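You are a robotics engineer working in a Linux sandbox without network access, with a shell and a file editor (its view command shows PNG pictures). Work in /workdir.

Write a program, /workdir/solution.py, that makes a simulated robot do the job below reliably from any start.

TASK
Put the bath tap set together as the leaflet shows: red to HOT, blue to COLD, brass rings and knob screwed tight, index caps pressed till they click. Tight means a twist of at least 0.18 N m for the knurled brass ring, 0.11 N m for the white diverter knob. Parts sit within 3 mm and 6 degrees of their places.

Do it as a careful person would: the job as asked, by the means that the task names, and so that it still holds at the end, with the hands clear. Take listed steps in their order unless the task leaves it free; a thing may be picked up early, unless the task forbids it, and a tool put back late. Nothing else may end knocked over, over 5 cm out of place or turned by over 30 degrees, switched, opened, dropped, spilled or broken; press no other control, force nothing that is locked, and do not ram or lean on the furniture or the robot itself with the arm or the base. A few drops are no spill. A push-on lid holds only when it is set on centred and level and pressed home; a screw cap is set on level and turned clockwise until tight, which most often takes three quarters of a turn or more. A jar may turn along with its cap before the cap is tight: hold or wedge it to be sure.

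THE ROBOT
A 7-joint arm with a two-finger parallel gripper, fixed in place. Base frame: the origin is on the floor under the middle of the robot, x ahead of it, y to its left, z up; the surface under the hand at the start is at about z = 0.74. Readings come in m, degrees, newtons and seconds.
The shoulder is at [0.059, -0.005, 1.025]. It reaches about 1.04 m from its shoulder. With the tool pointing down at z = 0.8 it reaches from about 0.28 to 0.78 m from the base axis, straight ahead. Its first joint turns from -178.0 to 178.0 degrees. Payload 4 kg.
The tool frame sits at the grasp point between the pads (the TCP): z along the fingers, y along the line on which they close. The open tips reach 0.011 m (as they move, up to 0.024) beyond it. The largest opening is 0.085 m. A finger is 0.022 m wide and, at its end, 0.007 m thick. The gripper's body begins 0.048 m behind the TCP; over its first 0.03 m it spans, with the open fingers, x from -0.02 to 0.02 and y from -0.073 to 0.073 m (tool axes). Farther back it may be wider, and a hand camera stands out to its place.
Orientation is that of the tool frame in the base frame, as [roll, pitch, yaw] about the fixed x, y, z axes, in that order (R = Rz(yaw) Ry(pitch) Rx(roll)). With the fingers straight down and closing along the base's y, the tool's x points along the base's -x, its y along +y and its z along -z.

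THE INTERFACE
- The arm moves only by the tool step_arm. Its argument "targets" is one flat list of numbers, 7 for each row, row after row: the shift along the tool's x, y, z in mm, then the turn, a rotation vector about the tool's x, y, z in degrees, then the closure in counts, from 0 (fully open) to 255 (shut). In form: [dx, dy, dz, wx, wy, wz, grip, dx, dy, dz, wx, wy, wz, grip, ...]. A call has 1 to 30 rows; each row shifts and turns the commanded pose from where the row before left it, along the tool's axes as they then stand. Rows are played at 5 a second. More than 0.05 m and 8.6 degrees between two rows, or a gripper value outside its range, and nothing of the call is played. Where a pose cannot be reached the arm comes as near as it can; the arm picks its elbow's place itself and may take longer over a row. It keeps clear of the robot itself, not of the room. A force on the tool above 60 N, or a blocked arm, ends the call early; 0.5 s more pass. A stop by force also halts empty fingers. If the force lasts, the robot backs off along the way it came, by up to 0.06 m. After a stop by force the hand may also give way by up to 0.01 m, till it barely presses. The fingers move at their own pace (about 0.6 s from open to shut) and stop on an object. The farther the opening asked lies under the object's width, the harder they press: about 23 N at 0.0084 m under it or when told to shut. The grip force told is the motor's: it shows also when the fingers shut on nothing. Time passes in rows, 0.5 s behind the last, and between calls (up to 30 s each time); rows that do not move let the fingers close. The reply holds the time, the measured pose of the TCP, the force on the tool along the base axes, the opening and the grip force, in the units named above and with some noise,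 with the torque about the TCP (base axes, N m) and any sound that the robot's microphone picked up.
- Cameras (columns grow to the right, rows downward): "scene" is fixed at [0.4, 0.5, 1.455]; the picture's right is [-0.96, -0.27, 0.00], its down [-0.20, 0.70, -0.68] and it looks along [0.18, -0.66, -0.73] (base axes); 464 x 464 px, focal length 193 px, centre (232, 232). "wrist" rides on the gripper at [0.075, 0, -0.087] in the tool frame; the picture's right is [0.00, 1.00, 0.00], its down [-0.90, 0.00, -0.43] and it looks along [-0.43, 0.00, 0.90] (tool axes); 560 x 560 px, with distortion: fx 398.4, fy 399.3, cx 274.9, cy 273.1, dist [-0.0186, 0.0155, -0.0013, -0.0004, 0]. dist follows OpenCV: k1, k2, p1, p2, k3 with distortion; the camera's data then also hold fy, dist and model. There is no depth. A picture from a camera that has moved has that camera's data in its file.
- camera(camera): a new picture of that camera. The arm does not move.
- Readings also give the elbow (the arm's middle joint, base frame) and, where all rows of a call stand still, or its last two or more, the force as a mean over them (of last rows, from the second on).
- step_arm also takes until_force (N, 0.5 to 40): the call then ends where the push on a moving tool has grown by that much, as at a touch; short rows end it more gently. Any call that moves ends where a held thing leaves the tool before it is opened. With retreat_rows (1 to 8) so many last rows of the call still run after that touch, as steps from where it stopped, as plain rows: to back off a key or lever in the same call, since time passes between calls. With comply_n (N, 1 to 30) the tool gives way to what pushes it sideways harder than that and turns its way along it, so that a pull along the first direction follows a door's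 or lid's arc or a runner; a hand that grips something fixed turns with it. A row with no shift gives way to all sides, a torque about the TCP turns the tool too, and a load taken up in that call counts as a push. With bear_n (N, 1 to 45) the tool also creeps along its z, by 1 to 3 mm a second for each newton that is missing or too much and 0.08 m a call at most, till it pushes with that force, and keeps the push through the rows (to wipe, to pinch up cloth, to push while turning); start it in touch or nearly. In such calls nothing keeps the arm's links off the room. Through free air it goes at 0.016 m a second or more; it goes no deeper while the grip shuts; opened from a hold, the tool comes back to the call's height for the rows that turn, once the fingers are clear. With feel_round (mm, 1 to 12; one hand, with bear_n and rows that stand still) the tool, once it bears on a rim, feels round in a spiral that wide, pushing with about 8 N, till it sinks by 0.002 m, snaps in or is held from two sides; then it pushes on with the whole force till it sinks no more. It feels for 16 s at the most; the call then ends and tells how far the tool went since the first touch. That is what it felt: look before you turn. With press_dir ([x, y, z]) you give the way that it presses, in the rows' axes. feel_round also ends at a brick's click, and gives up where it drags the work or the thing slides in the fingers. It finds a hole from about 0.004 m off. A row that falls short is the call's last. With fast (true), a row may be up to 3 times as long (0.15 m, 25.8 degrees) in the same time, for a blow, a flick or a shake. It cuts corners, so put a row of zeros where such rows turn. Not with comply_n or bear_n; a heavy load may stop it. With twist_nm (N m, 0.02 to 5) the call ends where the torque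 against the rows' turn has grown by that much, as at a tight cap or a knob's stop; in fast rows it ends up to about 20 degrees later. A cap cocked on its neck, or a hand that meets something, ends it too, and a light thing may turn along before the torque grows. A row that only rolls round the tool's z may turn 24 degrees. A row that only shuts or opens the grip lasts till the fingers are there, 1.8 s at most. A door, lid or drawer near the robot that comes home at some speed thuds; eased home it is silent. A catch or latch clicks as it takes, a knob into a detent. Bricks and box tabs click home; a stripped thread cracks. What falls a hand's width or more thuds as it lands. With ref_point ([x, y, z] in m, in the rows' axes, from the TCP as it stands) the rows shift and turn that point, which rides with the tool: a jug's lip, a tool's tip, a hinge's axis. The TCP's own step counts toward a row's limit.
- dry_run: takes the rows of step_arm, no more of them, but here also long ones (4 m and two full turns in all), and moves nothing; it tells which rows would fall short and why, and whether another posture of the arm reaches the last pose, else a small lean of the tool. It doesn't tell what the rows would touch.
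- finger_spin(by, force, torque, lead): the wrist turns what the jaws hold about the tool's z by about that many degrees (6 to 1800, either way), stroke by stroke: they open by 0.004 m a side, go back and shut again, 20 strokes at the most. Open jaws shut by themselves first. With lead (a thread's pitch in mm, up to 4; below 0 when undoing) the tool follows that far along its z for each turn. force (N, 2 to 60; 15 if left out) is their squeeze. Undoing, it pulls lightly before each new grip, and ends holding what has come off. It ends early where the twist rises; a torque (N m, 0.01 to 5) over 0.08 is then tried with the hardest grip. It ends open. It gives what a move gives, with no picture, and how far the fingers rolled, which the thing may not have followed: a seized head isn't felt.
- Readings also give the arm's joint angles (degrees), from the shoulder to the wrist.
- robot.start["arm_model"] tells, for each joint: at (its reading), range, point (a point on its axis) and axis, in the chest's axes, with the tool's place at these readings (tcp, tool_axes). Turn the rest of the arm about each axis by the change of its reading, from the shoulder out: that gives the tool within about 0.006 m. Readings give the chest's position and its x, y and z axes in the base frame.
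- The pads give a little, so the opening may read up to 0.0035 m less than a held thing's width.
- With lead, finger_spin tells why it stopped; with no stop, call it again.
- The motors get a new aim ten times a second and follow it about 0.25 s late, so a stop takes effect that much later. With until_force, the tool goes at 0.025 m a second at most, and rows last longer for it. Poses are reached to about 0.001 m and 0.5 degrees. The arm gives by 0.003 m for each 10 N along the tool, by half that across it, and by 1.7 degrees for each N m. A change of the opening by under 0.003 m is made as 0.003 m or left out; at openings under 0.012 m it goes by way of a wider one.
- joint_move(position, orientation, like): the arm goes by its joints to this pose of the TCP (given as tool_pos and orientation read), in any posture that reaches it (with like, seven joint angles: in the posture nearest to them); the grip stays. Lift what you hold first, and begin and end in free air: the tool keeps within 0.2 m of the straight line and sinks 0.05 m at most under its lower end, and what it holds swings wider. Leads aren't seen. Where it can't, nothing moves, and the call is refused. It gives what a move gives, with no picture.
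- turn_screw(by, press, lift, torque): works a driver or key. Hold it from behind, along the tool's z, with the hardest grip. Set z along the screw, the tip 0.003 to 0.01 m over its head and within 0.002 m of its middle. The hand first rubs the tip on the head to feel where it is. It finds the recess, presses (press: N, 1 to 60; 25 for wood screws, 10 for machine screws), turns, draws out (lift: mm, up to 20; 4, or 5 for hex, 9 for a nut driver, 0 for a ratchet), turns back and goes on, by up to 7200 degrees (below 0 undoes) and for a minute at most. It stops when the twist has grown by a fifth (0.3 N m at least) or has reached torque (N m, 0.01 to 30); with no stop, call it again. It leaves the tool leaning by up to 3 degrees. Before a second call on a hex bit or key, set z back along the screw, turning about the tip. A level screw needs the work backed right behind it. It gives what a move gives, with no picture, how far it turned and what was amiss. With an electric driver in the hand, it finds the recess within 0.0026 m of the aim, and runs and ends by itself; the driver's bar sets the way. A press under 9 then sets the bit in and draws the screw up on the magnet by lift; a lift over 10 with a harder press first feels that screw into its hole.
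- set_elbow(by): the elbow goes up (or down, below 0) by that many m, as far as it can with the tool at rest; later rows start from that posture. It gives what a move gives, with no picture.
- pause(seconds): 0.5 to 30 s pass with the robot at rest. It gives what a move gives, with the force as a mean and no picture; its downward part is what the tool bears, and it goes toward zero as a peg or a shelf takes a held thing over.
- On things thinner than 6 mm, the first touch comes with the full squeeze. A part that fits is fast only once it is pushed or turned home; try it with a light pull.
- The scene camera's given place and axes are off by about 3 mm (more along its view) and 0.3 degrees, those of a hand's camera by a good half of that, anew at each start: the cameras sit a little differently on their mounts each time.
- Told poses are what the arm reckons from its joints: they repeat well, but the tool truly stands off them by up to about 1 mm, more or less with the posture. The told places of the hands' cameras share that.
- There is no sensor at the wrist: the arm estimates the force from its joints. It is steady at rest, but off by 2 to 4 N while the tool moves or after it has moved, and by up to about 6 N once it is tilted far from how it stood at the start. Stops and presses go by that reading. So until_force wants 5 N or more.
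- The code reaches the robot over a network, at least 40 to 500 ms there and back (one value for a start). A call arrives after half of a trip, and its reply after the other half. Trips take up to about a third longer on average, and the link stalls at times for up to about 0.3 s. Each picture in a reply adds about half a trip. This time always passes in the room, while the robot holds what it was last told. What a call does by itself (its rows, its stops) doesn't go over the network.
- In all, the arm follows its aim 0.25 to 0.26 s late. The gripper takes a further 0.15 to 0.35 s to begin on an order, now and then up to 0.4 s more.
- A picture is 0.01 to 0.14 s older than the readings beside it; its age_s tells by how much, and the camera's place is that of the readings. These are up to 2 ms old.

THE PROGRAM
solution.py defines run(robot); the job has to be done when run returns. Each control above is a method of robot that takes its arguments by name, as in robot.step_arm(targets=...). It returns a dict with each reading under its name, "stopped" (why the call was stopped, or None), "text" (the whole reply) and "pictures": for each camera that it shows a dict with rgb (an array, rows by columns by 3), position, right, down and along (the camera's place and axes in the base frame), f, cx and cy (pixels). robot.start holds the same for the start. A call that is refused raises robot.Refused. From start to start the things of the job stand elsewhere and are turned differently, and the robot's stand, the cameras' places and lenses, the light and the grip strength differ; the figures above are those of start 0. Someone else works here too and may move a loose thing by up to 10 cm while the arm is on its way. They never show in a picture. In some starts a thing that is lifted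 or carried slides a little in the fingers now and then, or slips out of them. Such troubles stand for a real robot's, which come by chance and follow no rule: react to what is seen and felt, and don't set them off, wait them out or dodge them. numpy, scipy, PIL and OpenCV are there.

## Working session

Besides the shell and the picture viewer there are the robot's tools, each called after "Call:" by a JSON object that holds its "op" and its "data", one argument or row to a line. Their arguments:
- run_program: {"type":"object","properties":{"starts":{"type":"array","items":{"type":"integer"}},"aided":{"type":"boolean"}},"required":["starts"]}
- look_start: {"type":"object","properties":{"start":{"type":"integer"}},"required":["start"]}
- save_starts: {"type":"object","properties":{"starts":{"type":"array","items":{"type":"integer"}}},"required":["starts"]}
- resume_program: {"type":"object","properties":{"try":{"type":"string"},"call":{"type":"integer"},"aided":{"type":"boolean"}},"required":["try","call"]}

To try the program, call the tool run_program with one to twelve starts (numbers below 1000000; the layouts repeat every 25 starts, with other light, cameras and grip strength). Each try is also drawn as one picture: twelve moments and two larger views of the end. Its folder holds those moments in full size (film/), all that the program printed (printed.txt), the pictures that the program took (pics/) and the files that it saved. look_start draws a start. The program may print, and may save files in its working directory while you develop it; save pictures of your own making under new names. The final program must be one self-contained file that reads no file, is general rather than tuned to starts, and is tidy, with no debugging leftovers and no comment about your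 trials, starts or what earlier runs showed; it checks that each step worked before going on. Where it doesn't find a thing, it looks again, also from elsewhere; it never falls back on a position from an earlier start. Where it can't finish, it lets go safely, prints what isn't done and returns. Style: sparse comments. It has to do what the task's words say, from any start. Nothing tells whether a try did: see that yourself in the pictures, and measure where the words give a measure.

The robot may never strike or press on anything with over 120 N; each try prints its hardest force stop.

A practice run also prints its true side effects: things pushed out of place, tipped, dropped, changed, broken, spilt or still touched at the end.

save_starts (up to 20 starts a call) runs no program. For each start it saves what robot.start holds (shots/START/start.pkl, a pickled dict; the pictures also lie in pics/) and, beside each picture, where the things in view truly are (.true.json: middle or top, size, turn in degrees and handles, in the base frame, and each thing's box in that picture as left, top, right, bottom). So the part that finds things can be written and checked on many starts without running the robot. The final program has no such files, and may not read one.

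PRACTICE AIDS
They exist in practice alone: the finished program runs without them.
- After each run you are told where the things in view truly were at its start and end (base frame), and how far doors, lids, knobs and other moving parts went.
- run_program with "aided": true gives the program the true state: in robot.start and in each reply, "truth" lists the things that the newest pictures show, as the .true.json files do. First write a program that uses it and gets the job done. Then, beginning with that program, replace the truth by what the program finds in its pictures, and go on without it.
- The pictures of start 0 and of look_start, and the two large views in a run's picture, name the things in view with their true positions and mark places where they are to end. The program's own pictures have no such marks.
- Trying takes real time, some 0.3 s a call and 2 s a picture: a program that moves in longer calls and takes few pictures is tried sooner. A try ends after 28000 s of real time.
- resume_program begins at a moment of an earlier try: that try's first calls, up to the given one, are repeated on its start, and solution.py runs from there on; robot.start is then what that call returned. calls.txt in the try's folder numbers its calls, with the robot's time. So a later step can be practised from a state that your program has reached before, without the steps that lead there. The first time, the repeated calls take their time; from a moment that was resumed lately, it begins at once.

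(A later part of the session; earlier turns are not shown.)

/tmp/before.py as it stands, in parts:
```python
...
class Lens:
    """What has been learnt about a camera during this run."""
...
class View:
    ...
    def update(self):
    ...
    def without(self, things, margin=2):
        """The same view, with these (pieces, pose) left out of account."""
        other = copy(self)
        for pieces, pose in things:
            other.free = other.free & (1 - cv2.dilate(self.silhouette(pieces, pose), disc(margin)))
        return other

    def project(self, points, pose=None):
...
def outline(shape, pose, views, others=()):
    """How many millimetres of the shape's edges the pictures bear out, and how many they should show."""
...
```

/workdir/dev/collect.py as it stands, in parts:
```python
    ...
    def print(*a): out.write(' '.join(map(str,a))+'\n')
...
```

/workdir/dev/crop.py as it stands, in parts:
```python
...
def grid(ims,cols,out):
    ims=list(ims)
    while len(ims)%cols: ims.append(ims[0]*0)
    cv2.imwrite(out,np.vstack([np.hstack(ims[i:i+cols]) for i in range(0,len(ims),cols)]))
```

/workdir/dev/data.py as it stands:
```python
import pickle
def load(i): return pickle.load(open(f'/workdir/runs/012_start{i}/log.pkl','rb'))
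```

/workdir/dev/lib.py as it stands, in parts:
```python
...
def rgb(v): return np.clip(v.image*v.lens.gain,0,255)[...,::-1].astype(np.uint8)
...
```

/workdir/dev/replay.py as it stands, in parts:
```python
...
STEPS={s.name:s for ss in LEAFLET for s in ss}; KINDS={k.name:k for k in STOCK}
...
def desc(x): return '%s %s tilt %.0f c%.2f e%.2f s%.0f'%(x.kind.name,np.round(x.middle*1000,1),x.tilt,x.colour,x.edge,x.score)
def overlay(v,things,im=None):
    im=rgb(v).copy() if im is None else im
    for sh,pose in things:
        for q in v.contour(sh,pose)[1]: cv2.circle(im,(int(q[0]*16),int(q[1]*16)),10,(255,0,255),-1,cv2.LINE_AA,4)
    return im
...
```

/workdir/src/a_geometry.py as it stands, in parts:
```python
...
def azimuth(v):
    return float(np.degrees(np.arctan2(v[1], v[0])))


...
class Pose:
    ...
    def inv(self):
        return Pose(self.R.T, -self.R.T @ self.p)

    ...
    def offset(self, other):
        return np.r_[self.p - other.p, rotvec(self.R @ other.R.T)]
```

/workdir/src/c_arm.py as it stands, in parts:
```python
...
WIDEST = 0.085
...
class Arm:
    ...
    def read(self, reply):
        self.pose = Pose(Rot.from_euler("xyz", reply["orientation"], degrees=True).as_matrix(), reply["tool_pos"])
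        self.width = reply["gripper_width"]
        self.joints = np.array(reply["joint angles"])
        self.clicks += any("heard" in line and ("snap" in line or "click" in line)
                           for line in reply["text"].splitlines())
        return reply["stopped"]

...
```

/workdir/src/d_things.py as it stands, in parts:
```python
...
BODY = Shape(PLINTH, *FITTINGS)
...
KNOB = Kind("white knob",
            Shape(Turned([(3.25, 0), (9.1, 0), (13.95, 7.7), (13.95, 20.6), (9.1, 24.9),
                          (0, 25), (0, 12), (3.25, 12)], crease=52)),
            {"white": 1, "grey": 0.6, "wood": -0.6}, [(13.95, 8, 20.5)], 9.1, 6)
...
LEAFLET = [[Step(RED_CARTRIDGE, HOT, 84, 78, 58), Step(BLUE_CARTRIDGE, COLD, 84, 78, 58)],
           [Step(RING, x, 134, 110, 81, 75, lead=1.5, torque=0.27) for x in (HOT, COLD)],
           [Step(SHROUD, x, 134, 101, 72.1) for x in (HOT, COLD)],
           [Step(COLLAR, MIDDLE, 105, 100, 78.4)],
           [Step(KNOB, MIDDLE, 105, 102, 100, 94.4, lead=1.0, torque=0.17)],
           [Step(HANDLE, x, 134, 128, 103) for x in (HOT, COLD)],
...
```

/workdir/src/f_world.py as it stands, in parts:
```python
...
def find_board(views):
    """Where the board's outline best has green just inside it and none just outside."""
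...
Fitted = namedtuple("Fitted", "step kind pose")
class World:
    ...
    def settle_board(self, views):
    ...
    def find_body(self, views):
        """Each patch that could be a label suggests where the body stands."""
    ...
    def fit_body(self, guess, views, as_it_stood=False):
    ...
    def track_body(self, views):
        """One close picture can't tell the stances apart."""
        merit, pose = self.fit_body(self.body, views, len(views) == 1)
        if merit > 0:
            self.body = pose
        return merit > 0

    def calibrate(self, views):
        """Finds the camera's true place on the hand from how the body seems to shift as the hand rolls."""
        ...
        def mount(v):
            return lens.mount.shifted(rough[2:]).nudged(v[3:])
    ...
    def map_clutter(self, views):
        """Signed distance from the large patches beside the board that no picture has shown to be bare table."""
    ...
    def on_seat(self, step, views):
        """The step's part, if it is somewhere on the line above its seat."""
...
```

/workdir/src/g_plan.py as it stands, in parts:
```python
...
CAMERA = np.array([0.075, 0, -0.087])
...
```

View /workdir/v/end024.png

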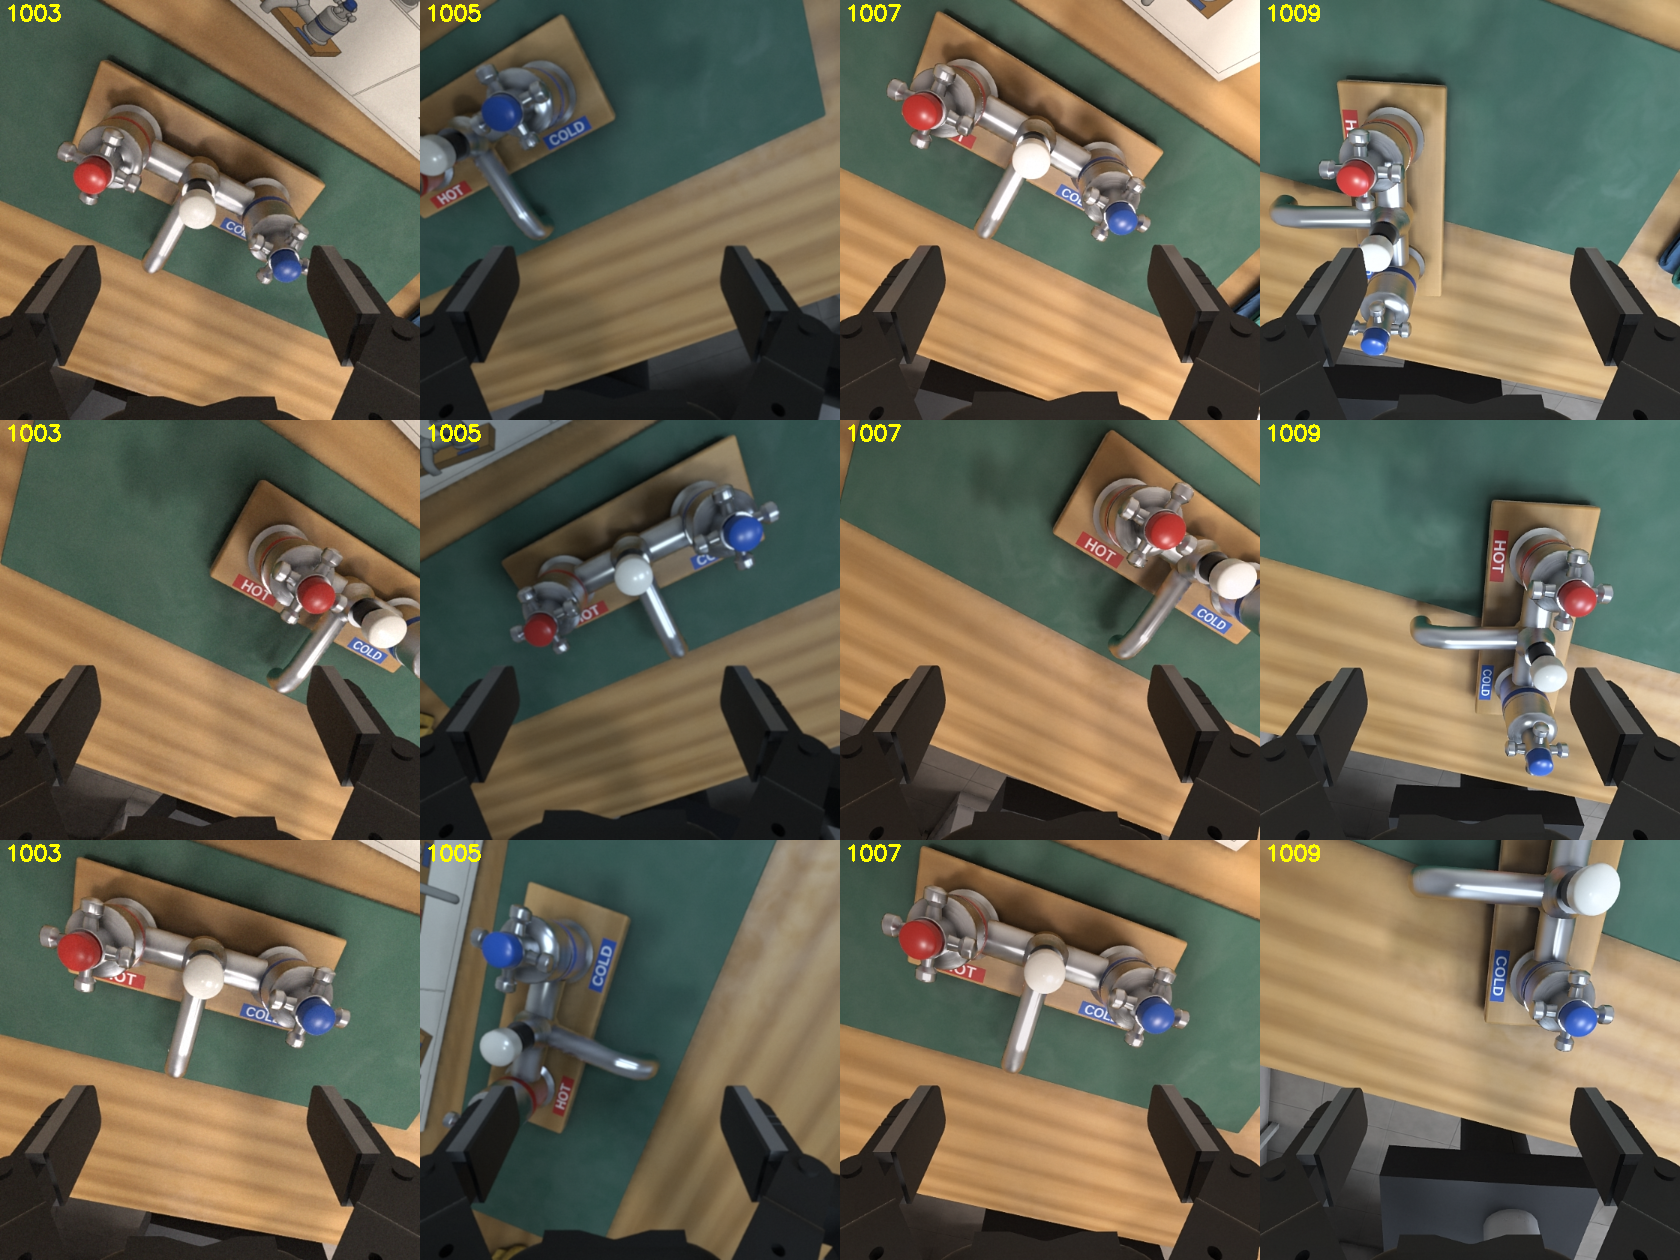

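```bash
cd /workdir && python3 - <<'EOF'
import glob
for d in sorted(glob.glob('runs/024_start*')):
    L=[l.split() for l in open(d+'/calls.txt')]
    out=[];prev=None
    for a,b in zip(L,L[1:]):
        if b[3]=='finger_spin':
            out.append(('| ' if prev and int(b[0])-prev>6 else '')+'%s:%.0fs'%(b[0],float(b[1])-float(a[1]))); prev=int(b[0])
    print(d[-4:],' '.join(out))
EOF
```

```text
1000 103:50s 106:52s 109:12s | 143:51s 146:51s 150:12s | 263:50s 267:50s 271:50s 274:12s
1001 106:61s 108:61s 110:13s | 143:50s 146:51s 150:13s | 260:59s 264:60s 266:60s 268:12s
1002 136:51s 139:53s 143:13s | 180:51s 184:52s 188:12s | 299:50s 302:50s 305:50s 309:12s
1003 103:61s 107:63s 111:12s | 143:51s 145:51s 148:12s | 287:50s 291:50s 295:50s 299:13s
1004 132:50s 136:51s 139:12s | 185:61s 188:61s 192:13s | 322:49s 326:50s 330:58s
1005 101:51s 105:50s 109:12s | 160:61s 164:61s 168:12s | 281:49s 283:50s 287:49s 290:12s
1006 104:51s 107:50s 109:12s | 145:51s 147:50s 151:12s | 272:50s 276:50s 280:50s 284:12s
1007 121:62s 124:70s | 160:51s 163:51s 167:13s | 309:50s 313:50s 316:60s 320:12s
1008 107:61s 111:70s | 145:51s 149:51s 153:13s | 305:50s 307:49s 310:57s | 319:36s | 330:31s | 340:36s | 352:30s
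1009 101:52s 104:51s 106:13s | 152:51s 154:51s 157:12s | 274:50s 278:50s 282:57s
1010 104:50s 108:51s 111:12s | 146:51s 150:51s 154:12s | 279:50s 283:49s 287:58s
1011 153:50s 157:50s 159:13s | 193:52s 197:51s 199:12s | 324:50s 328:49s 332:58s
```

View /workdir/runs/024_start1008/film.png

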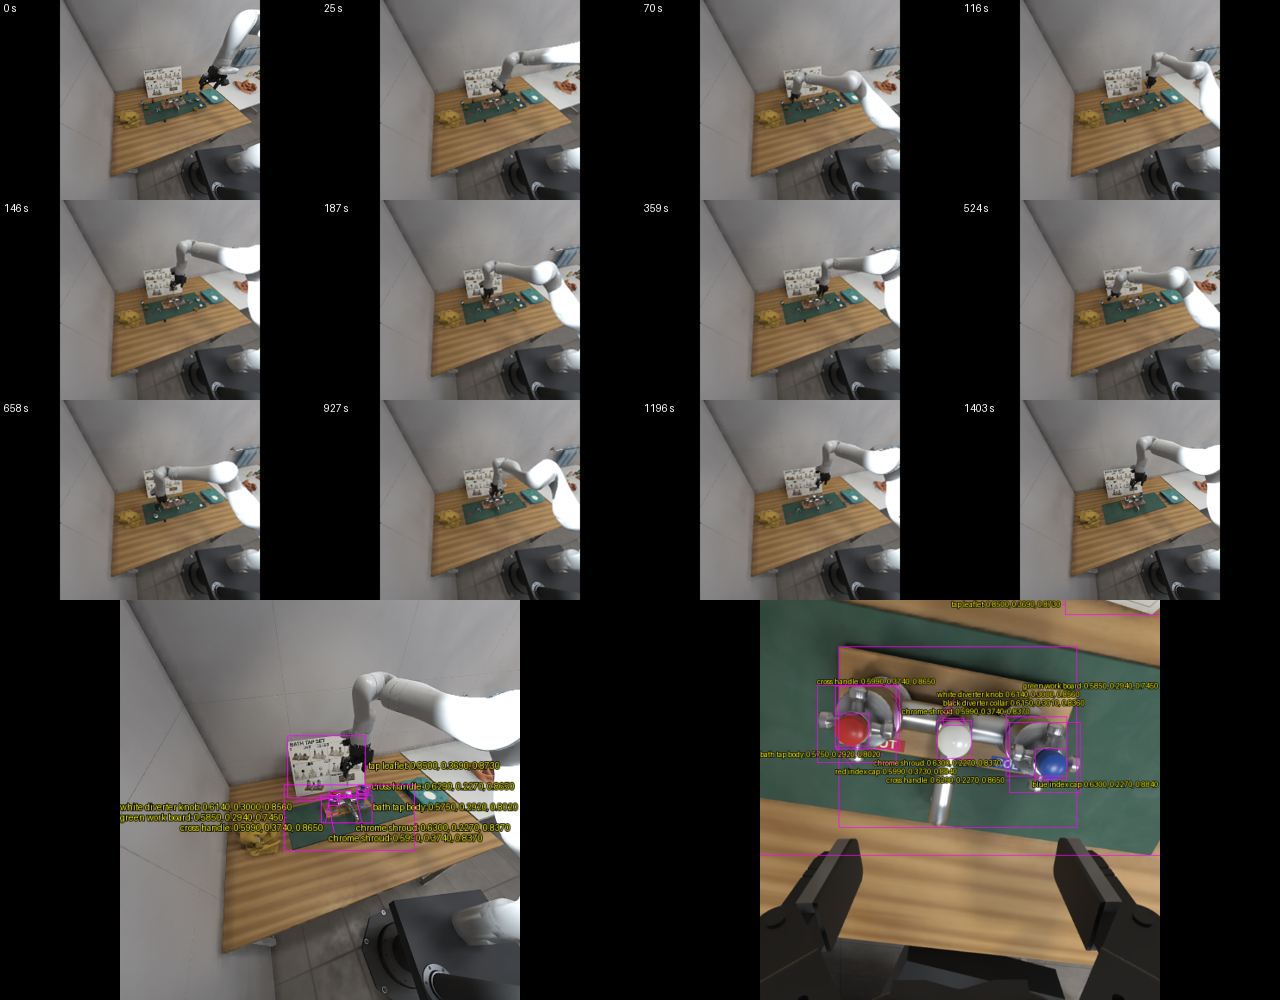

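```bash
cd /workdir && sed -n 296,360p runs/024_start1008/calls.txt | tr '\n' ';'; echo; ls runs/024_start1008/pics | grep -c png; cat runs/024_start1008/pics/$(ls runs/024_start1008/pics | grep json | sed -n 50p); cat dev/t_obs.py; cat dev/replay.py | head -60
```

```text
296 812.0 s step_arm;297 813.9 s step_arm;298 814.0 s camera;299 815.9 s step_arm;300 816.0 s camera;301 817.6 s step_arm;302 820.3 s step_arm;303 821.3 s step_arm;304 822.2 s step_arm;305 872.0 s finger_spin;306 877.4 s step_arm;307 926.6 s finger_spin;308 932.0 s step_arm;309 932.9 s step_arm;310 990.2 s finger_spin;311 991.4 s step_arm;312 995.7 s step_arm;313 995.7 s camera;314 997.6 s step_arm;315 997.7 s camera;316 999.3 s step_arm;317 1002.0 s step_arm;318 1003.0 s step_arm;319 1038.7 s finger_spin;320 1039.5 s step_arm;321 1040.7 s step_arm;322 1046.3 s step_arm;323 1046.4 s camera;324 1048.3 s step_arm;325 1048.4 s camera;326 1050.0 s step_arm;327 1052.7 s step_arm;328 1053.7 s step_arm;329 1054.6 s step_arm;330 1085.2 s finger_spin;331 1086.4 s step_arm;332 1090.7 s step_arm;333 1090.7 s camera;334 1092.6 s step_arm;335 1092.7 s camera;336 1094.3 s step_arm;337 1097.0 s step_arm;338 1098.0 s step_arm;339 1098.9 s step_arm;340 1134.5 s finger_spin;341 1135.3 s step_arm;342 1141.9 s step_arm;343 1145.7 s step_arm;344 1151.6 s step_arm;345 1151.6 s camera;346 1153.7 s step_arm;347 1153.8 s camera;348 1155.9 s step_arm;349 1158.6 s step_arm;350 1159.6 s step_arm;351 1160.5 s step_arm;352 1190.9 s finger_spin;353 1192.1 s step_arm;354 1196.3 s step_arm;355 1196.4 s camera;356 1198.3 s step_arm;357 1198.4 s camera;358 1200.8 s step_arm;359 1200.9 s camera;360 1203.0 s step_arm;
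128
{"position": [0.5592, -0.0469, 0.95], "right": [-0.6563, -0.7394, -0.1501], "down": [-0.7446, 0.6026, 0.2873], "along": [-0.1221, 0.3004, -0.946], "f": 398.4, "cx": 274.9, "cy": 273.1, "fy": 399.3, "dist": [-0.0186, 0.0155, -0.0013, -0.0004, 0], "model": "radial", "age_s": 0.04}"""t_obs.py run i j kindname: replays a close observe and lists hypotheses"""
import sys
exec(open('/workdir/dev/replay.py').read())
r=Run(sys.argv[1]); idx=[r.at(float(sys.argv[2]))-1,r.at(float(sys.argv[2]))] if '.' in sys.argv[2] else [int(a) for a in sys.argv[2].split(',')]; kind=[k for k in STOCK if sys.argv[3] in k.name][0]
W=r.world(idx[0]); vs=[r.view(i) for i in idx]
near=[np.array([*map(float,sys.argv[4].split(",")),0.76])] if len(sys.argv)>4 else [s.middle for s in W.loose if s.kind is kind] or [W.body.p]
ts=[true_of(r.shots[i],kind,near[0]) for i in idx]
for t in ts: print(t and (t['centre'],t.get('tilt'),t.get('yaw')))
old=World.refine; ALL=[]
def refine(s,k,pose,level,flat,views):
    f=old(s,k,pose,level,flat,views); ALL.append((f,level,flat)); return f
World.refine=refine
T=np.array([t for t in ts if t][0]['centre'])
W.observe(vs,T if len(idx)>1 else None)
L=sorted([a for a in ALL if np.linalg.norm(a[0].middle-T)<0.04],key=lambda a:-a[0].score)
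for f,level,flat in L[:2]+[a for a in L[2:] if a[2] and a[0].kind is kind and abs(a[0].pose.axis[2])>0.9][:3]: print(desc(f),round(level,3),flat,'az %.0f'%azimuth(f.pose.axis),'inview %.2f'%f.in_view, 'cl %.0f'%(1000*W.from_clutter(f.middle)),'pen %.1f'%(1000*BODY.distance(W.body.local(f.pose(f.kind.points))).min()))
print('loose',[desc(s) for s in W.loose if np.linalg.norm(s.middle-T)<0.04])
def crop(v,im):
    c=np.clip(v.project(T),110,450).astype(int); return cv2.resize(im[c[1]-110:c[1]+110,c[0]-110:c[0]+110],(400,400))
grid([crop(v,im) for v in vs for im in (overlay(v,[(f.kind.shape,f.pose) for f,_,_ in L[:1]]),cmap(W.past_body(v)))],4,'/workdir/v/see.png')
exec(open('/workdir/dev/lib.py').read())
from PIL import Image
STEPS={s.name:s for ss in LEAFLET for s in ss}; KINDS={k.name:k for k in STOCK}
class Run:
    def __init__(s,name):
        s.dir='/workdir/runs/'+name; s.shots=pickle.load(open(s.dir+'/shots.pkl','rb'))
        s.files=sorted(glob.glob(s.dir+'/pics/*_wrist.png'),key=lambda f:int(os.path.basename(f).split('_')[0]))[-len(s.shots):]
    def at(s,t0,t1=None):
        if t1 is None: return min(range(len(s.shots)),key=lambda i:abs(s.shots[i]['t']-t0))
        return [i for i,x in enumerate(s.shots) if t0<=x['t']<=t1]
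    def view(s,i):
        x=s.shots[i]; L=Lens(); L.mount=Pose(*x['mount']); L.gain=x['gain']; L.slack=4 if np.any(x['mount'][1]) else 18; R,p=x['told']
        pic=dict(rgb=np.array(Image.open(s.files[i]).convert('RGB')),right=R[:,0],down=R[:,1],along=R[:,2],position=p,f=x['scale'][0],fy=x['scale'][1],cx=x['centre'][0],cy=x['centre'][1],dist=x['dist'])
        return View(pic,L,Pose(*x['tool']),x['w'])
    def world(s,i):
        x=s.shots[i]; W=World(Pose(*x['board'])); W.body=x['body'] and Pose(*x['body'])
        W.bare=np.unpackbits(x['bare'])[:241*241].reshape(241,241)>0
        if W.body: W.map_clutter([])
        W.fitted=[Fitted(STEPS[n],STEPS[n].kind,Pose(R,p)) for n,R,p in x['fitted']]
        W.loose=[Sighting(KINDS[n],Pose(R,p),[]) for n,R,p in x['loose']]
        return W
    def held(s,i):
        h=s.shots[i]['held']; return h and (KINDS[h[0]],Pose(h[1],h[2]))
def desc(x): return '%s %s tilt %.0f c%.2f e%.2f s%.0f'%(x.kind.name,np.round(x.middle*1000,1),x.tilt,x.colour,x.edge,x.score)
def overlay(v,things,im=None):
    im=rgb(v).copy() if im is None else im
    for sh,pose in things:
        for q in v.contour(sh,pose)[1]: cv2.circle(im,(int(q[0]*16),int(q[1]*16)),10,(255,0,255),-1,cv2.LINE_AA,4)
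    return im
KEYS = {RED_CARTRIDGE: 'red tap', BLUE_CARTRIDGE: 'blue tap', RING: 'ring', SHROUD: 'shroud', COLLAR: 'collar', KNOB: 'knob', HANDLE: 'handle', RED_CAP: 'red index', BLUE_CAP: 'blue index'}
def true_of(shot,kind,middle):
    ts=[t for t in shot.get('truth') or [] if KEYS[kind] in t['name']]
    return min(ts,key=lambda t:np.linalg.norm(middle-t['centre']),default=None)
def runs(prefix): return [Run(os.path.basename(d)) for d in sorted(glob.glob('/workdir/runs/%s_start*'%prefix),key=lambda d:int(d.split('start')[-1]))]
np.set_printoptions(precision=1,suppress=True,linewidth=200,floatmode='fixed')
```

```bash
cd /workdir && cat dev/lib.py | head -30; cat > dev/clean.py <<'EOF'
"""Rebuilds views and the world from a run of the clean build"""
exec(open('/workdir/dev/replay.py').read())
import json
class Clean:
    def __init__(s,name):
        s.dir='/workdir/runs/'+name
        calls=[l.split() for l in open(s.dir+'/calls.txt')]
        s.calls=[int(c[0]) for c in calls if c[3]=='camera'][1:]
        s.files=sorted(glob.glob(s.dir+'/pics/*_wrist.png'),key=lambda f:int(os.path.basename(f).split('_')[0]))[-len(s.calls):]
        s.lens=Lens(); vs=[s.view(c) for c in s.calls[:5]]
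        W=s.W=World(find_board(vs)); W.settle_board(vs); W.find_body(vs); W.map_clutter(vs)
        rolled=[s.view(c) for c in s.calls[5:10]]
        s.ok=W.find_body(rolled[-1:]) and W.calibrate(rolled)
        for v in vs: v.update()
        W.settle_board(vs)
    def view(s,call,w=WIDEST):
        f=s.files[s.calls.index(call)]; pic=json.load(open(f[:-4]+'.json')); pic['rgb']=np.array(Image.open(f).convert('RGB'))
        u,_,vt=np.linalg.svd(np.c_[pic['right'],pic['down'],pic['along']]); cam=Pose(u@vt,pic['position'])
        a=np.radians(25.5); M=Pose(np.c_[[0,1,0],[-np.cos(a),0,-np.sin(a)],[-np.sin(a),0,np.cos(a)]],CAMERA)
        return View(pic,s.lens,cam@M.inv,w)
    def upto(s,name):
        order=[x for ss in LEAFLET for x in ss]
        s.W.fitted=[Fitted(x,x.kind,Pose(p=(x.x,0,x.home))) for x in order[:order.index(STEPS[name])]]
EOF
cat > /tmp/k.py <<'EOF'
exec(open('/workdir/dev/clean.py').read())
c=Clean('024_start1008'); print(c.ok, c.lens.mount.offset(Pose())*([1e3]*3+[57]*3)); c.upto('white knob'); step=STEPS['white knob']; W=c.W; tiles=[]
for pair in ((298,300),(313,315),(323,325),(333,335),(345,347),(355,357)):
    vs=[c.view(i) for i in pair]
    stack=[(step.kind.shape.pieces,W.body@Pose(p=(0,0,step.home)))]
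    print(W.track_body([v.without(stack) for v in vs]),W.body.p*1000,end=' ')
    s=W.on_seat(step,vs); print(pair,(W.body.inv@s.pose).p*1000,desc(s))
    if pair[0] in (313,333,355):
      for v in vs:
        q=v.project(s.middle).astype(int)
        for im in (rgb(v),overlay(v,[(KNOB.shape,s.pose)])): tiles.append(cv2.resize(im[q[1]-55:q[1]+55,q[0]-55:q[0]+55],(330,330),interpolation=cv2.INTER_CUBIC))
grid(tiles,4,'/workdir/v/see.png')
EOF
OMP_NUM_THREADS=1 python3 /tmp/k.py
```

```text
import sys, time, glob, os, json; sys.path.insert(0,'/workdir/dev')
from data import *; from crop import *
for f in sorted(glob.glob('/workdir/src/*.py')): exec(compile(open(f).read(),f,'exec'))
np.set_printoptions(precision=3,suppress=True,linewidth=200)
def mkviews(d,lens): return [View(l['pic'],lens,Pose(l['R'],l['p']),l['w']) for l in d['log'] if l['tag']!='hand']
def draw(v,sh,pose,size=300,h=None,others=(),text=None):
    P,uv,_=v.contour(sh,pose,others); a=v.project(pose(sh.corners)); c=(a.max(0)+a.min(0))/2; h=h or max(20,(a.max(0)-a.min(0)).max()*0.65)
    im=crop((255*np.clip(v.image[...,::-1]*v.lens.gain[::-1]/255,0,1)**0.75).astype(np.uint8),c[0],c[1],h,size,1)
    for q in (uv-c+h)*size/2/h: cv2.circle(im,(int(q[0]*16),int(q[1]*16)),16,(255,0,255),-1,cv2.LINE_AA,4)
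    if text: cv2.putText(im,text,(2,11),0,0.4,(0,255,255),1)
    return im
def bundle(groups,make,par,free,reaches,own=0.0003):
    """groups: dicts(views,pose,free6,cal(bool)); fits the dims in common"""
    par=dict(par)
    def alle(sh,eye): return [np.concatenate(x) for x in zip(*[p.edges(eye) for p in sh.pieces if p.drawn])]
    for reach in reaches:
        sh=make(par); shs=[make({**par,k:par[k]+0.01}) for k in free]; K=len(free)
        HH=np.eye(K)/0.5**2; gg=np.zeros(K); back=[]; rms=[]
        for G in groups:
            vs=G['views']; pose=G['pose']; nv=len(vs); rows=[];rs=[];ws=[]
            for iv,v in enumerate(vs):
                v.own=getattr(v,'own',np.zeros(3)); v.pose=(v.told@v.lens.mount).shifted(v.own)
                eye=pose.local(v.pose.p); P,T,m=alle(sh,eye); m[m]=~sh.blocks(P[m],eye); m&=v.shows(pose(P))
                if not m.any(): continue
                X=pose(P[m]); uv=v.project(X); n,r,w=v.match(uv,(v.project(pose(P[m]+0.01*T[m]))-uv)*100,reach)
                Gr=np.stack([((v.project(X+e*1e-5)-uv)*n).sum(1)/1e-5 for e in np.eye(3)],1)
                Jp=np.c_[Gr,np.cross(X-pose.p,Gr)]; Jw=-np.c_[Gr,np.cross(X-v.pose.p,Gr)]; Jc=np.c_[Jw[:,:3]@v.pose.R,Jw[:,3:]@v.pose.R]
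                Jd=[]
                for s2 in shs:
                    P2=alle(s2,eye)[0]; Jd.append((((P2[m]-P[m])@pose.R.T)*Gr).sum(1)/0.01 if len(P2)==len(P) else np.zeros(m.sum()))
True [-2.5 -1.4 -1.4  0.0  0.6 -0.7]
True [615.1 301.9 750.0] (298, 300) [ 0.4 -2.4 99.9] white knob [612.9 300.7 862.4] tilt 2 c0.83 e0.65 s230
True [615.0 302.1 750.0] (313, 315) [ 2.2 -0.9 98.0] white knob [614.5 299.7 860.4] tilt 0 c0.80 e0.58 s212
True [614.9 301.8 750.0] (323, 325) [  2.4  -0.6 100.2] white knob [614.8 299.3 862.6] tilt 1 c0.81 e0.57 s212
True [614.9 301.6 750.0] (333, 335) [ 0.8 -1.2 96.5] white knob [614.1 300.1 858.9] tilt 3 c0.80 e0.57 s209
True [615.1 301.8 750.0] (345, 347) [ 2.0 -0.9 98.8] white knob [614.6 299.6 861.2] tilt 0 c0.80 e0.58 s211
True [615.1 301.7 750.0] (355, 357) [ 0.3 -2.2 94.0] white knob [613.1 300.6 856.5] tilt 2 c0.80 e0.60 s214
```

View /workdir/v/see.png

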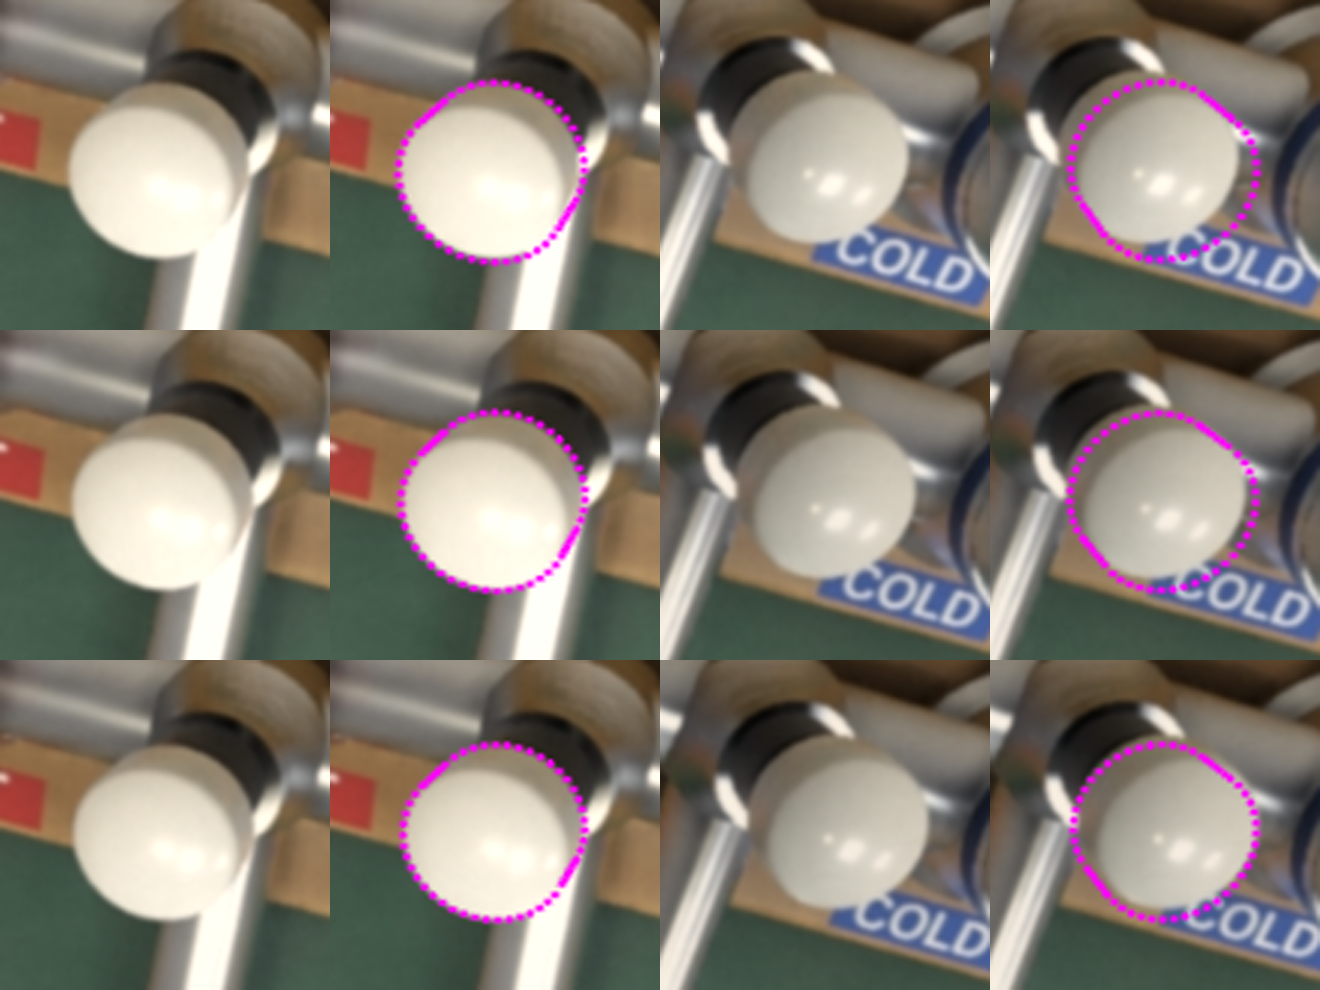

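```bash
cd /workdir && cat > /tmp/k2.py <<'EOF'
exec(open('/workdir/dev/clean.py').read())
c=Clean('024_start1008'); c.upto('white knob'); step=STEPS['white knob']; W=c.W
oldS=Sighting
class Sighting(oldS):
    def __init__(s,*a):
        super().__init__(*a); print('    ',(W.body.inv@s.pose).p*1000,desc(s),[round(oldS(s.kind,s.pose,[v],a[3]).edge,2) for v in a[2]])
for pair in ((298,300),(313,315),(333,335),(355,357)):
    vs=[c.view(i) for i in pair]
    stack=[(step.kind.shape.pieces,W.body@Pose(p=(0,0,step.home)))]
    print([ (W.fit_body(W.body,[v.without(stack)],True)[1].p*1000) for v in vs])
    print(W.track_body([v.without(stack) for v in vs]),W.body.p*1000)
    s=W.on_seat(step,vs)
EOF
OMP_NUM_THREADS=1 python3 /tmp/k2.py; grep -h " survey " runs/02[123]_start*/out.txt | cut -c1-70; grep -h "check \[" runs/021_start33/out.txt | cut -c1-90
```

```text
[array([612.7, 301.1, 750.0]), array([615.0, 302.0, 750.0])]
True [615.1 301.9 750.0]
     [ 0.4 -2.4 99.9] white knob [612.9 300.7 862.4] tilt 2 c0.83 e0.65 s230 [np.float64(0.91), np.float64(0.39)]
     [ 0.4 -0.5 98.6] white knob [614.7 300.9 861.0] tilt 2 c0.79 e0.62 s218 [np.float64(0.39), np.float64(0.85)]
     [ 0.5 -0.5 99.1] white knob [614.8 301.2 861.5] tilt 1 c0.79 e0.62 s216 [np.float64(0.37), np.float64(0.86)]
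[array([612.5, 301.1, 750.0]), array([614.9, 302.1, 750.0])]
True [615.0 302.1 750.0]
     [ 2.2 -0.9 98.0] white knob [614.5 299.7 860.4] tilt 0 c0.80 e0.58 s212 [np.float64(0.77), np.float64(0.39)]
     [ 0.1 -0.5 93.9] white knob [614.7 301.7 856.3] tilt 1 c0.78 e0.55 s199 [np.float64(0.27), np.float64(0.83)]
     [ 1.0 -1.2 96.9] white knob [614.3 300.3 859.3] tilt 3 c0.81 e0.57 s209 [np.float64(0.82), np.float64(0.31)]
[array([612.7, 300.9, 750.0]), array([614.8, 301.6, 750.0])]
True [614.8 301.6 750.0]
     [ 2.0 -0.5 98.3] white knob [614.8 299.4 860.7] tilt 0 c0.79 e0.54 s202 [np.float64(0.77), np.float64(0.32)]
     [-0.1 -0.5 94.1] white knob [614.5 301.2 856.5] tilt 2 c0.77 e0.53 s195 [np.float64(0.28), np.float64(0.78)]
     [ 0.8 -1.1 96.5] white knob [614.1 300.1 859.0] tilt 2 c0.80 e0.57 s209 [np.float64(0.83), np.float64(0.3)]
[array([612.8, 301.0, 750.0]), array([615.0, 301.6, 750.0])]
True [615.1 301.7 750.0]
     [ 0.3 -2.3 94.0] white knob [613.1 300.6 856.5] tilt 2 c0.80 e0.60 s214 [np.float64(0.89), np.float64(0.32)]
     [-0.1 -0.4 93.9] white knob [614.8 301.2 856.4] tilt 2 c0.76 e0.53 s194 [np.float64(0.26), np.float64(0.81)]
     [ 0.9 -1.2 96.5] white knob [614.3 300.1 858.9] tilt 2 c0.79 e0.57 s206 [np.float64(0.84), np.float64(0.3)]
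  43.8 survey None mount [-0.1 -0.2  1.7  0.1 -0.3  0.1] body [650.5  
  36.0 survey None mount [ 1.5 -1.5  4.5  0.1 -0.1  0.1] body [ 304.3 
  36.6 survey None mount [ 1.1  1.1 -1.1 -0.1  0.1  0.0] body [ 147.6 
  41.3 survey None mount [-0.4 -2.2  1.9 -0.1 -0.0 -0.0] body [614.1 2
  40.6 survey None mount [-0.2 -0.1  1.9  0.1  0.2 -0.2] body [ 427.2 
  35.1 survey None mount [ 2.4 -1.2  0.7 -0.0 -0.1  0.3] body [557.8  
  37.7 survey None mount [ 1.7 -0.1 -0.9 -0.0 -0.4  0.3] body [ 229.7 
  44.8 survey None mount [ 2.1 -0.8  1.8  0.0 -0.4  0.3] body [568.4 2
  41.2 survey None mount [-0.2 -0.5  3.2  0.2  0.1  0.2] body [664.3  
  35.0 survey None mount [-0.6  0.5  1.6 -0.0 -0.0 -0.1] body [674.2 -
  36.7 survey None mount [ 2.8 -0.7 -0.4  0.2 -0.1  0.1] body [619.8  
  36.7 survey None mount [ 0.6  0.2 -1.6 -0.0 -0.2  0.3] body [608.9 2
  36.0 survey None mount [ 0.1  1.1  1.5 -0.1  0.2 -0.2] body [667.2  
  34.2 survey None mount [-0.5 -0.7  0.9 -0.0 -0.3  0.3] body [611.0 1
  38.3 survey None mount [-0.2  0.1 -2.3 -0.0  0.1 -0.2] body [479.7 1
  35.9 survey None mount [ 0.4  0.3 -2.2  0.2 -0.0 -0.0] body [619.1  
  33.7 survey None mount [ 0.5  1.0 -2.4  0.4 -0.3  0.1] body [588.9 2
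  34.1 survey None mount [ 0.3 -0.4  1.7  0.2 -0.1  0.1] body [ 595.7 
  41.4 survey None mount [-2.2  0.5  1.4  0.0  0.3 -0.1] body [663.3 2
 105.4  check [-75.3  -0.1  58.6] t0.4 y-0.0 TRUE d [-0.3  0.3 -0.6] tilt 0 yaw 25.0
 153.6  check [75.1  0.0 58.1] t0.1 y0.2 TRUE d [ 0.1  0.2 -0.1] tilt 0 yaw -133.0
 195.9  check [-75.0   0.1  81.4] t0.1 y0.0 TRUE d [-0.1 -0.3 -0.0] tilt 0 yaw 58.0
 348.2  check [-75.1   0.1  75.0] t0.3 y0.1 TRUE d [-0.1 -0.2  0.3] tilt 0 yaw 50.0
 390.2  check [74.9 -0.1 80.8] t0.3 y0.1 TRUE d [0.4 0.4 0.5] tilt 0 yaw -154.0
 537.3  check [74.8  0.7 75.6] t3.4 y-0.0 TRUE d [ 0.3  0.4 -0.2] tilt 0 yaw 168.0
 617.2  check [-74.8  -0.5  72.8] t0.6 y-0.0 TRUE d [-0.5  0.0 -1.3] tilt 0 yaw 14.0
 684.2  check [75.5  0.0 72.7] t0.7 y0.1 TRUE d [-0.7  0.0 -1.2] tilt 0 yaw -55.0
 742.4  check [-0.3 -0.5 78.0] t1.1 y-0.2 TRUE d [ 0.4  0.6 -0.0] tilt 0 yaw 22.0
 788.9  check [ 0.2  0.0 99.7] t0.9 y0.0 TRUE d [-0.1 -0.3 -0.2] tilt 0 yaw 17.0
1002.3  check [-0.0 -0.2 94.0] t1.0 y-0.1 TRUE d [-0.1 -0.2 -0.5] tilt 0 yaw 9.0
1045.8  check [-75.5   0.2 103.1] t1.2 y-0.8 TRUE d [-0.2 -0.0 -0.1] tilt 0 yaw -78.0
1093.3  check [ 74.8   0.6 103.1] t0.8 y0.3 TRUE d [-0.1 -0.2 -0.1] tilt 0 yaw 12.0
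1138.3  check [-74.8  -0.2 128.2] t1.0 y0.0 TRUE d [-0.1 -0.7  0.6] tilt 0 yaw -40.0
1156.1  check [-74.9  -0.1 127.5] t1.5 y0.2 TRUE d [-0.2  0.3  0.3] tilt 0 yaw -40.0
1195.9  check [ 75.0   0.4 129.1] t2.9 y0.0 TRUE d [ 0.1  0.1 -0.3] tilt 0 yaw -98.0
1211.8  check [ 74.9  -0.1 128.1] t2.9 y-0.2 TRUE d [ 0.1  0.1 -0.3] tilt 0 yaw -98.0
1216.3  check [-75.3   0.0 103.6] t1.1 y0.2 TRUE d [-0.4  0.1 -0.6] tilt 0 yaw -78.0
1222.9  check [ 74.4   1.0 103.9] t2.1 y0.1 TRUE d [-1.0 -0.5 -0.9] tilt 0 yaw 12.0
```

```bash
cd /workdir && cat > /tmp/k3.py <<'EOF'
exec(open('/workdir/dev/clean.py').read())
for n in sys.argv[1:]:
    c=Clean('024_start'+n); W=c.W
    rolled=[c.view(i) for i in c.calls[5:10]]
    def rep(tag):
        r=[outline(BODY,W.body,[v]) for v in rolled]
        print(n,tag,c.lens.mount.offset(Pose())*([1e3]*3+[57]*3),W.body.p*1000,'%.1f'%azimuth(W.body.R[:,0]),'edge',' '.join('%.2f'%(a/b) for a,b in r),'solo',' '.join('%.1f'%(1000*np.linalg.norm(W.fit_body(W.body,[v],True)[1].p-W.body.p)) for v in rolled))
    rep('1st')
    if n=='1008': grid([overlay(v,[(BODY,W.body)]) for v in rolled],3,'/workdir/v/see.png')
    W.calibrate(rolled); rep('2nd')
EOF
(OMP_NUM_THREADS=1 python3 /tmp/k3.py 1000 1001 1002 1003 1004 1005 > /tmp/a.txt & OMP_NUM_THREADS=1 python3 /tmp/k3.py 1006 1007 1008 1009 1010 1011 > /tmp/b.txt; wait); cat /tmp/a.txt /tmp/b.txt
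```

```text
1000 1st [-1.0  2.1  0.5  0.2  0.1 -0.0] [650.4   4.6 750.0] -102.8 edge 0.79 0.75 0.78 0.74 0.79 solo 0.2 0.4 0.1 0.2 0.0
1000 2nd [-1.0  2.2  0.5  0.2  0.1 -0.0] [650.4   4.6 750.0] -102.8 edge 0.79 0.75 0.78 0.74 0.79 solo 0.2 0.4 0.1 0.2 0.0
1001 1st [ 2.1 -2.0 -2.0 -0.1 -0.1  0.1] [648.4 254.8 750.0] -78.7 edge 0.79 0.83 0.76 0.74 0.77 solo 0.2 0.1 0.2 0.1 0.2
1001 2nd [ 2.3 -2.0 -2.0 -0.1 -0.1  0.2] [648.4 254.8 750.0] -78.8 edge 0.79 0.83 0.76 0.74 0.77 solo 0.2 0.1 0.2 0.1 0.2
1002 1st [ 0.0 -0.7 -2.0  0.0  0.2  0.1] [ 146.9 -434.5  750.0] 82.0 edge 0.81 0.84 0.85 0.80 0.76 solo 0.0 0.1 0.2 0.2 0.2
1002 2nd [-0.0 -0.7 -2.0  0.0  0.2  0.1] [ 146.9 -434.5  750.0] 82.0 edge 0.81 0.84 0.85 0.80 0.76 solo 0.0 0.1 0.2 0.2 0.2
1003 1st [ 1.3  1.1  1.0 -0.0 -0.1  0.1] [602.9 283.4 750.0] -84.9 edge 0.80 0.84 0.78 0.80 0.83 solo 0.1 0.1 0.1 0.1 0.1
1003 2nd [ 1.4  1.1  1.1 -0.0 -0.1  0.1] [602.9 283.4 750.0] -84.9 edge 0.80 0.84 0.78 0.80 0.83 solo 0.1 0.1 0.1 0.1 0.1
1004 1st [-1.0  0.0 -1.5 -0.0  0.0 -0.0] [617.6 280.2 750.0] -15.6 edge 0.83 0.78 0.80 0.84 0.81 solo 0.0 0.1 0.1 0.1 0.1
1004 2nd [-1.0  0.1 -1.5 -0.0  0.0 -0.1] [617.6 280.2 750.0] -15.6 edge 0.83 0.78 0.80 0.84 0.81 solo 0.0 0.1 0.1 0.1 0.1
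1005 1st [ 1.8  0.9 -2.0  0.2  0.3 -0.3] [ 427.2 -526.2  750.0] -124.0 edge 0.78 0.71 0.71 0.77 0.75 solo 0.1 0.1 0.1 0.2 0.3
1005 2nd [ 1.5  0.9 -2.0  0.2  0.4 -0.4] [ 427.2 -526.3  750.0] -123.8 edge 0.78 0.71 0.71 0.77 0.74 solo 0.1 0.1 0.1 0.2 0.3
1006 1st [-0.9 -2.4  1.4  0.1 -0.1 -0.1] [ 238.5 -539.6  750.0] -99.0 edge 0.80 0.80 0.83 0.81 0.80 solo 0.2 0.1 0.1 0.0 0.2
1006 2nd [-0.9 -2.3  1.4  0.1 -0.1 -0.1] [ 238.5 -539.6  750.0] -99.0 edge 0.81 0.80 0.83 0.81 0.80 solo 0.2 0.1 0.1 0.0 0.2
1007 1st [ 1.5  1.0 -1.2  0.0 -0.5  0.7] [663.6 203.2 750.0] -96.3 edge 0.82 0.84 0.80 0.80 0.85 solo 0.1 0.1 0.1 0.1 0.1
1007 2nd [ 2.0  1.1 -1.1  0.0 -0.6  1.0] [663.6 203.2 750.0] -96.7 edge 0.82 0.84 0.80 0.80 0.85 solo 0.1 0.1 0.1 0.1 0.1
1008 1st [-2.5 -1.4 -1.4  0.0  0.6 -0.7] [613.6 300.9 750.0] -77.3 edge 0.78 0.81 0.68 0.74 0.78 solo 0.2 0.1 0.5 0.0 0.2
1008 2nd [-3.2 -1.4 -1.3  0.0  0.8 -1.0] [613.6 300.9 750.0] -76.9 edge 0.78 0.81 0.68 0.74 0.79 solo 0.2 0.1 0.5 0.0 0.2
1009 1st [-0.6  0.2 -1.4  0.1 -0.1  0.1] [557.6  39.4 750.0] -179.0 edge 0.81 0.82 0.83 0.75 0.76 solo 0.0 0.0 0.1 0.1 0.1
1009 2nd [-0.5  0.2 -1.4  0.1 -0.1  0.2] [557.6  39.4 750.0] -179.1 edge 0.81 0.82 0.83 0.75 0.76 solo 0.0 0.0 0.1 0.1 0.1
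1010 1st [-0.3 -0.2  0.1 -0.0 -0.1  0.1] [ 294.9 -564.6  750.0] -146.9 edge 0.86 0.78 0.82 0.86 0.84 solo 0.2 0.2 0.1 0.2 0.2
1010 2nd [-0.2 -0.2  0.1 -0.0 -0.1  0.1] [ 294.9 -564.6  750.0] -147.0 edge 0.86 0.78 0.82 0.86 0.84 solo 0.2 0.2 0.1 0.2 0.2
1011 1st [ 1.7 -1.3 -0.5 -0.1  0.1 -0.2] [ 304.7 -558.9  750.0] -149.5 edge 0.85 0.77 0.80 0.86 0.81 solo 0.1 0.1 0.1 0.1 0.1
1011 2nd [ 1.5 -1.3 -0.5 -0.1  0.2 -0.3] [ 304.7 -558.9  750.0] -149.5 edge 0.85 0.77 0.80 0.86 0.80 solo 0.1 0.1 0.1 0.1 0.1
```

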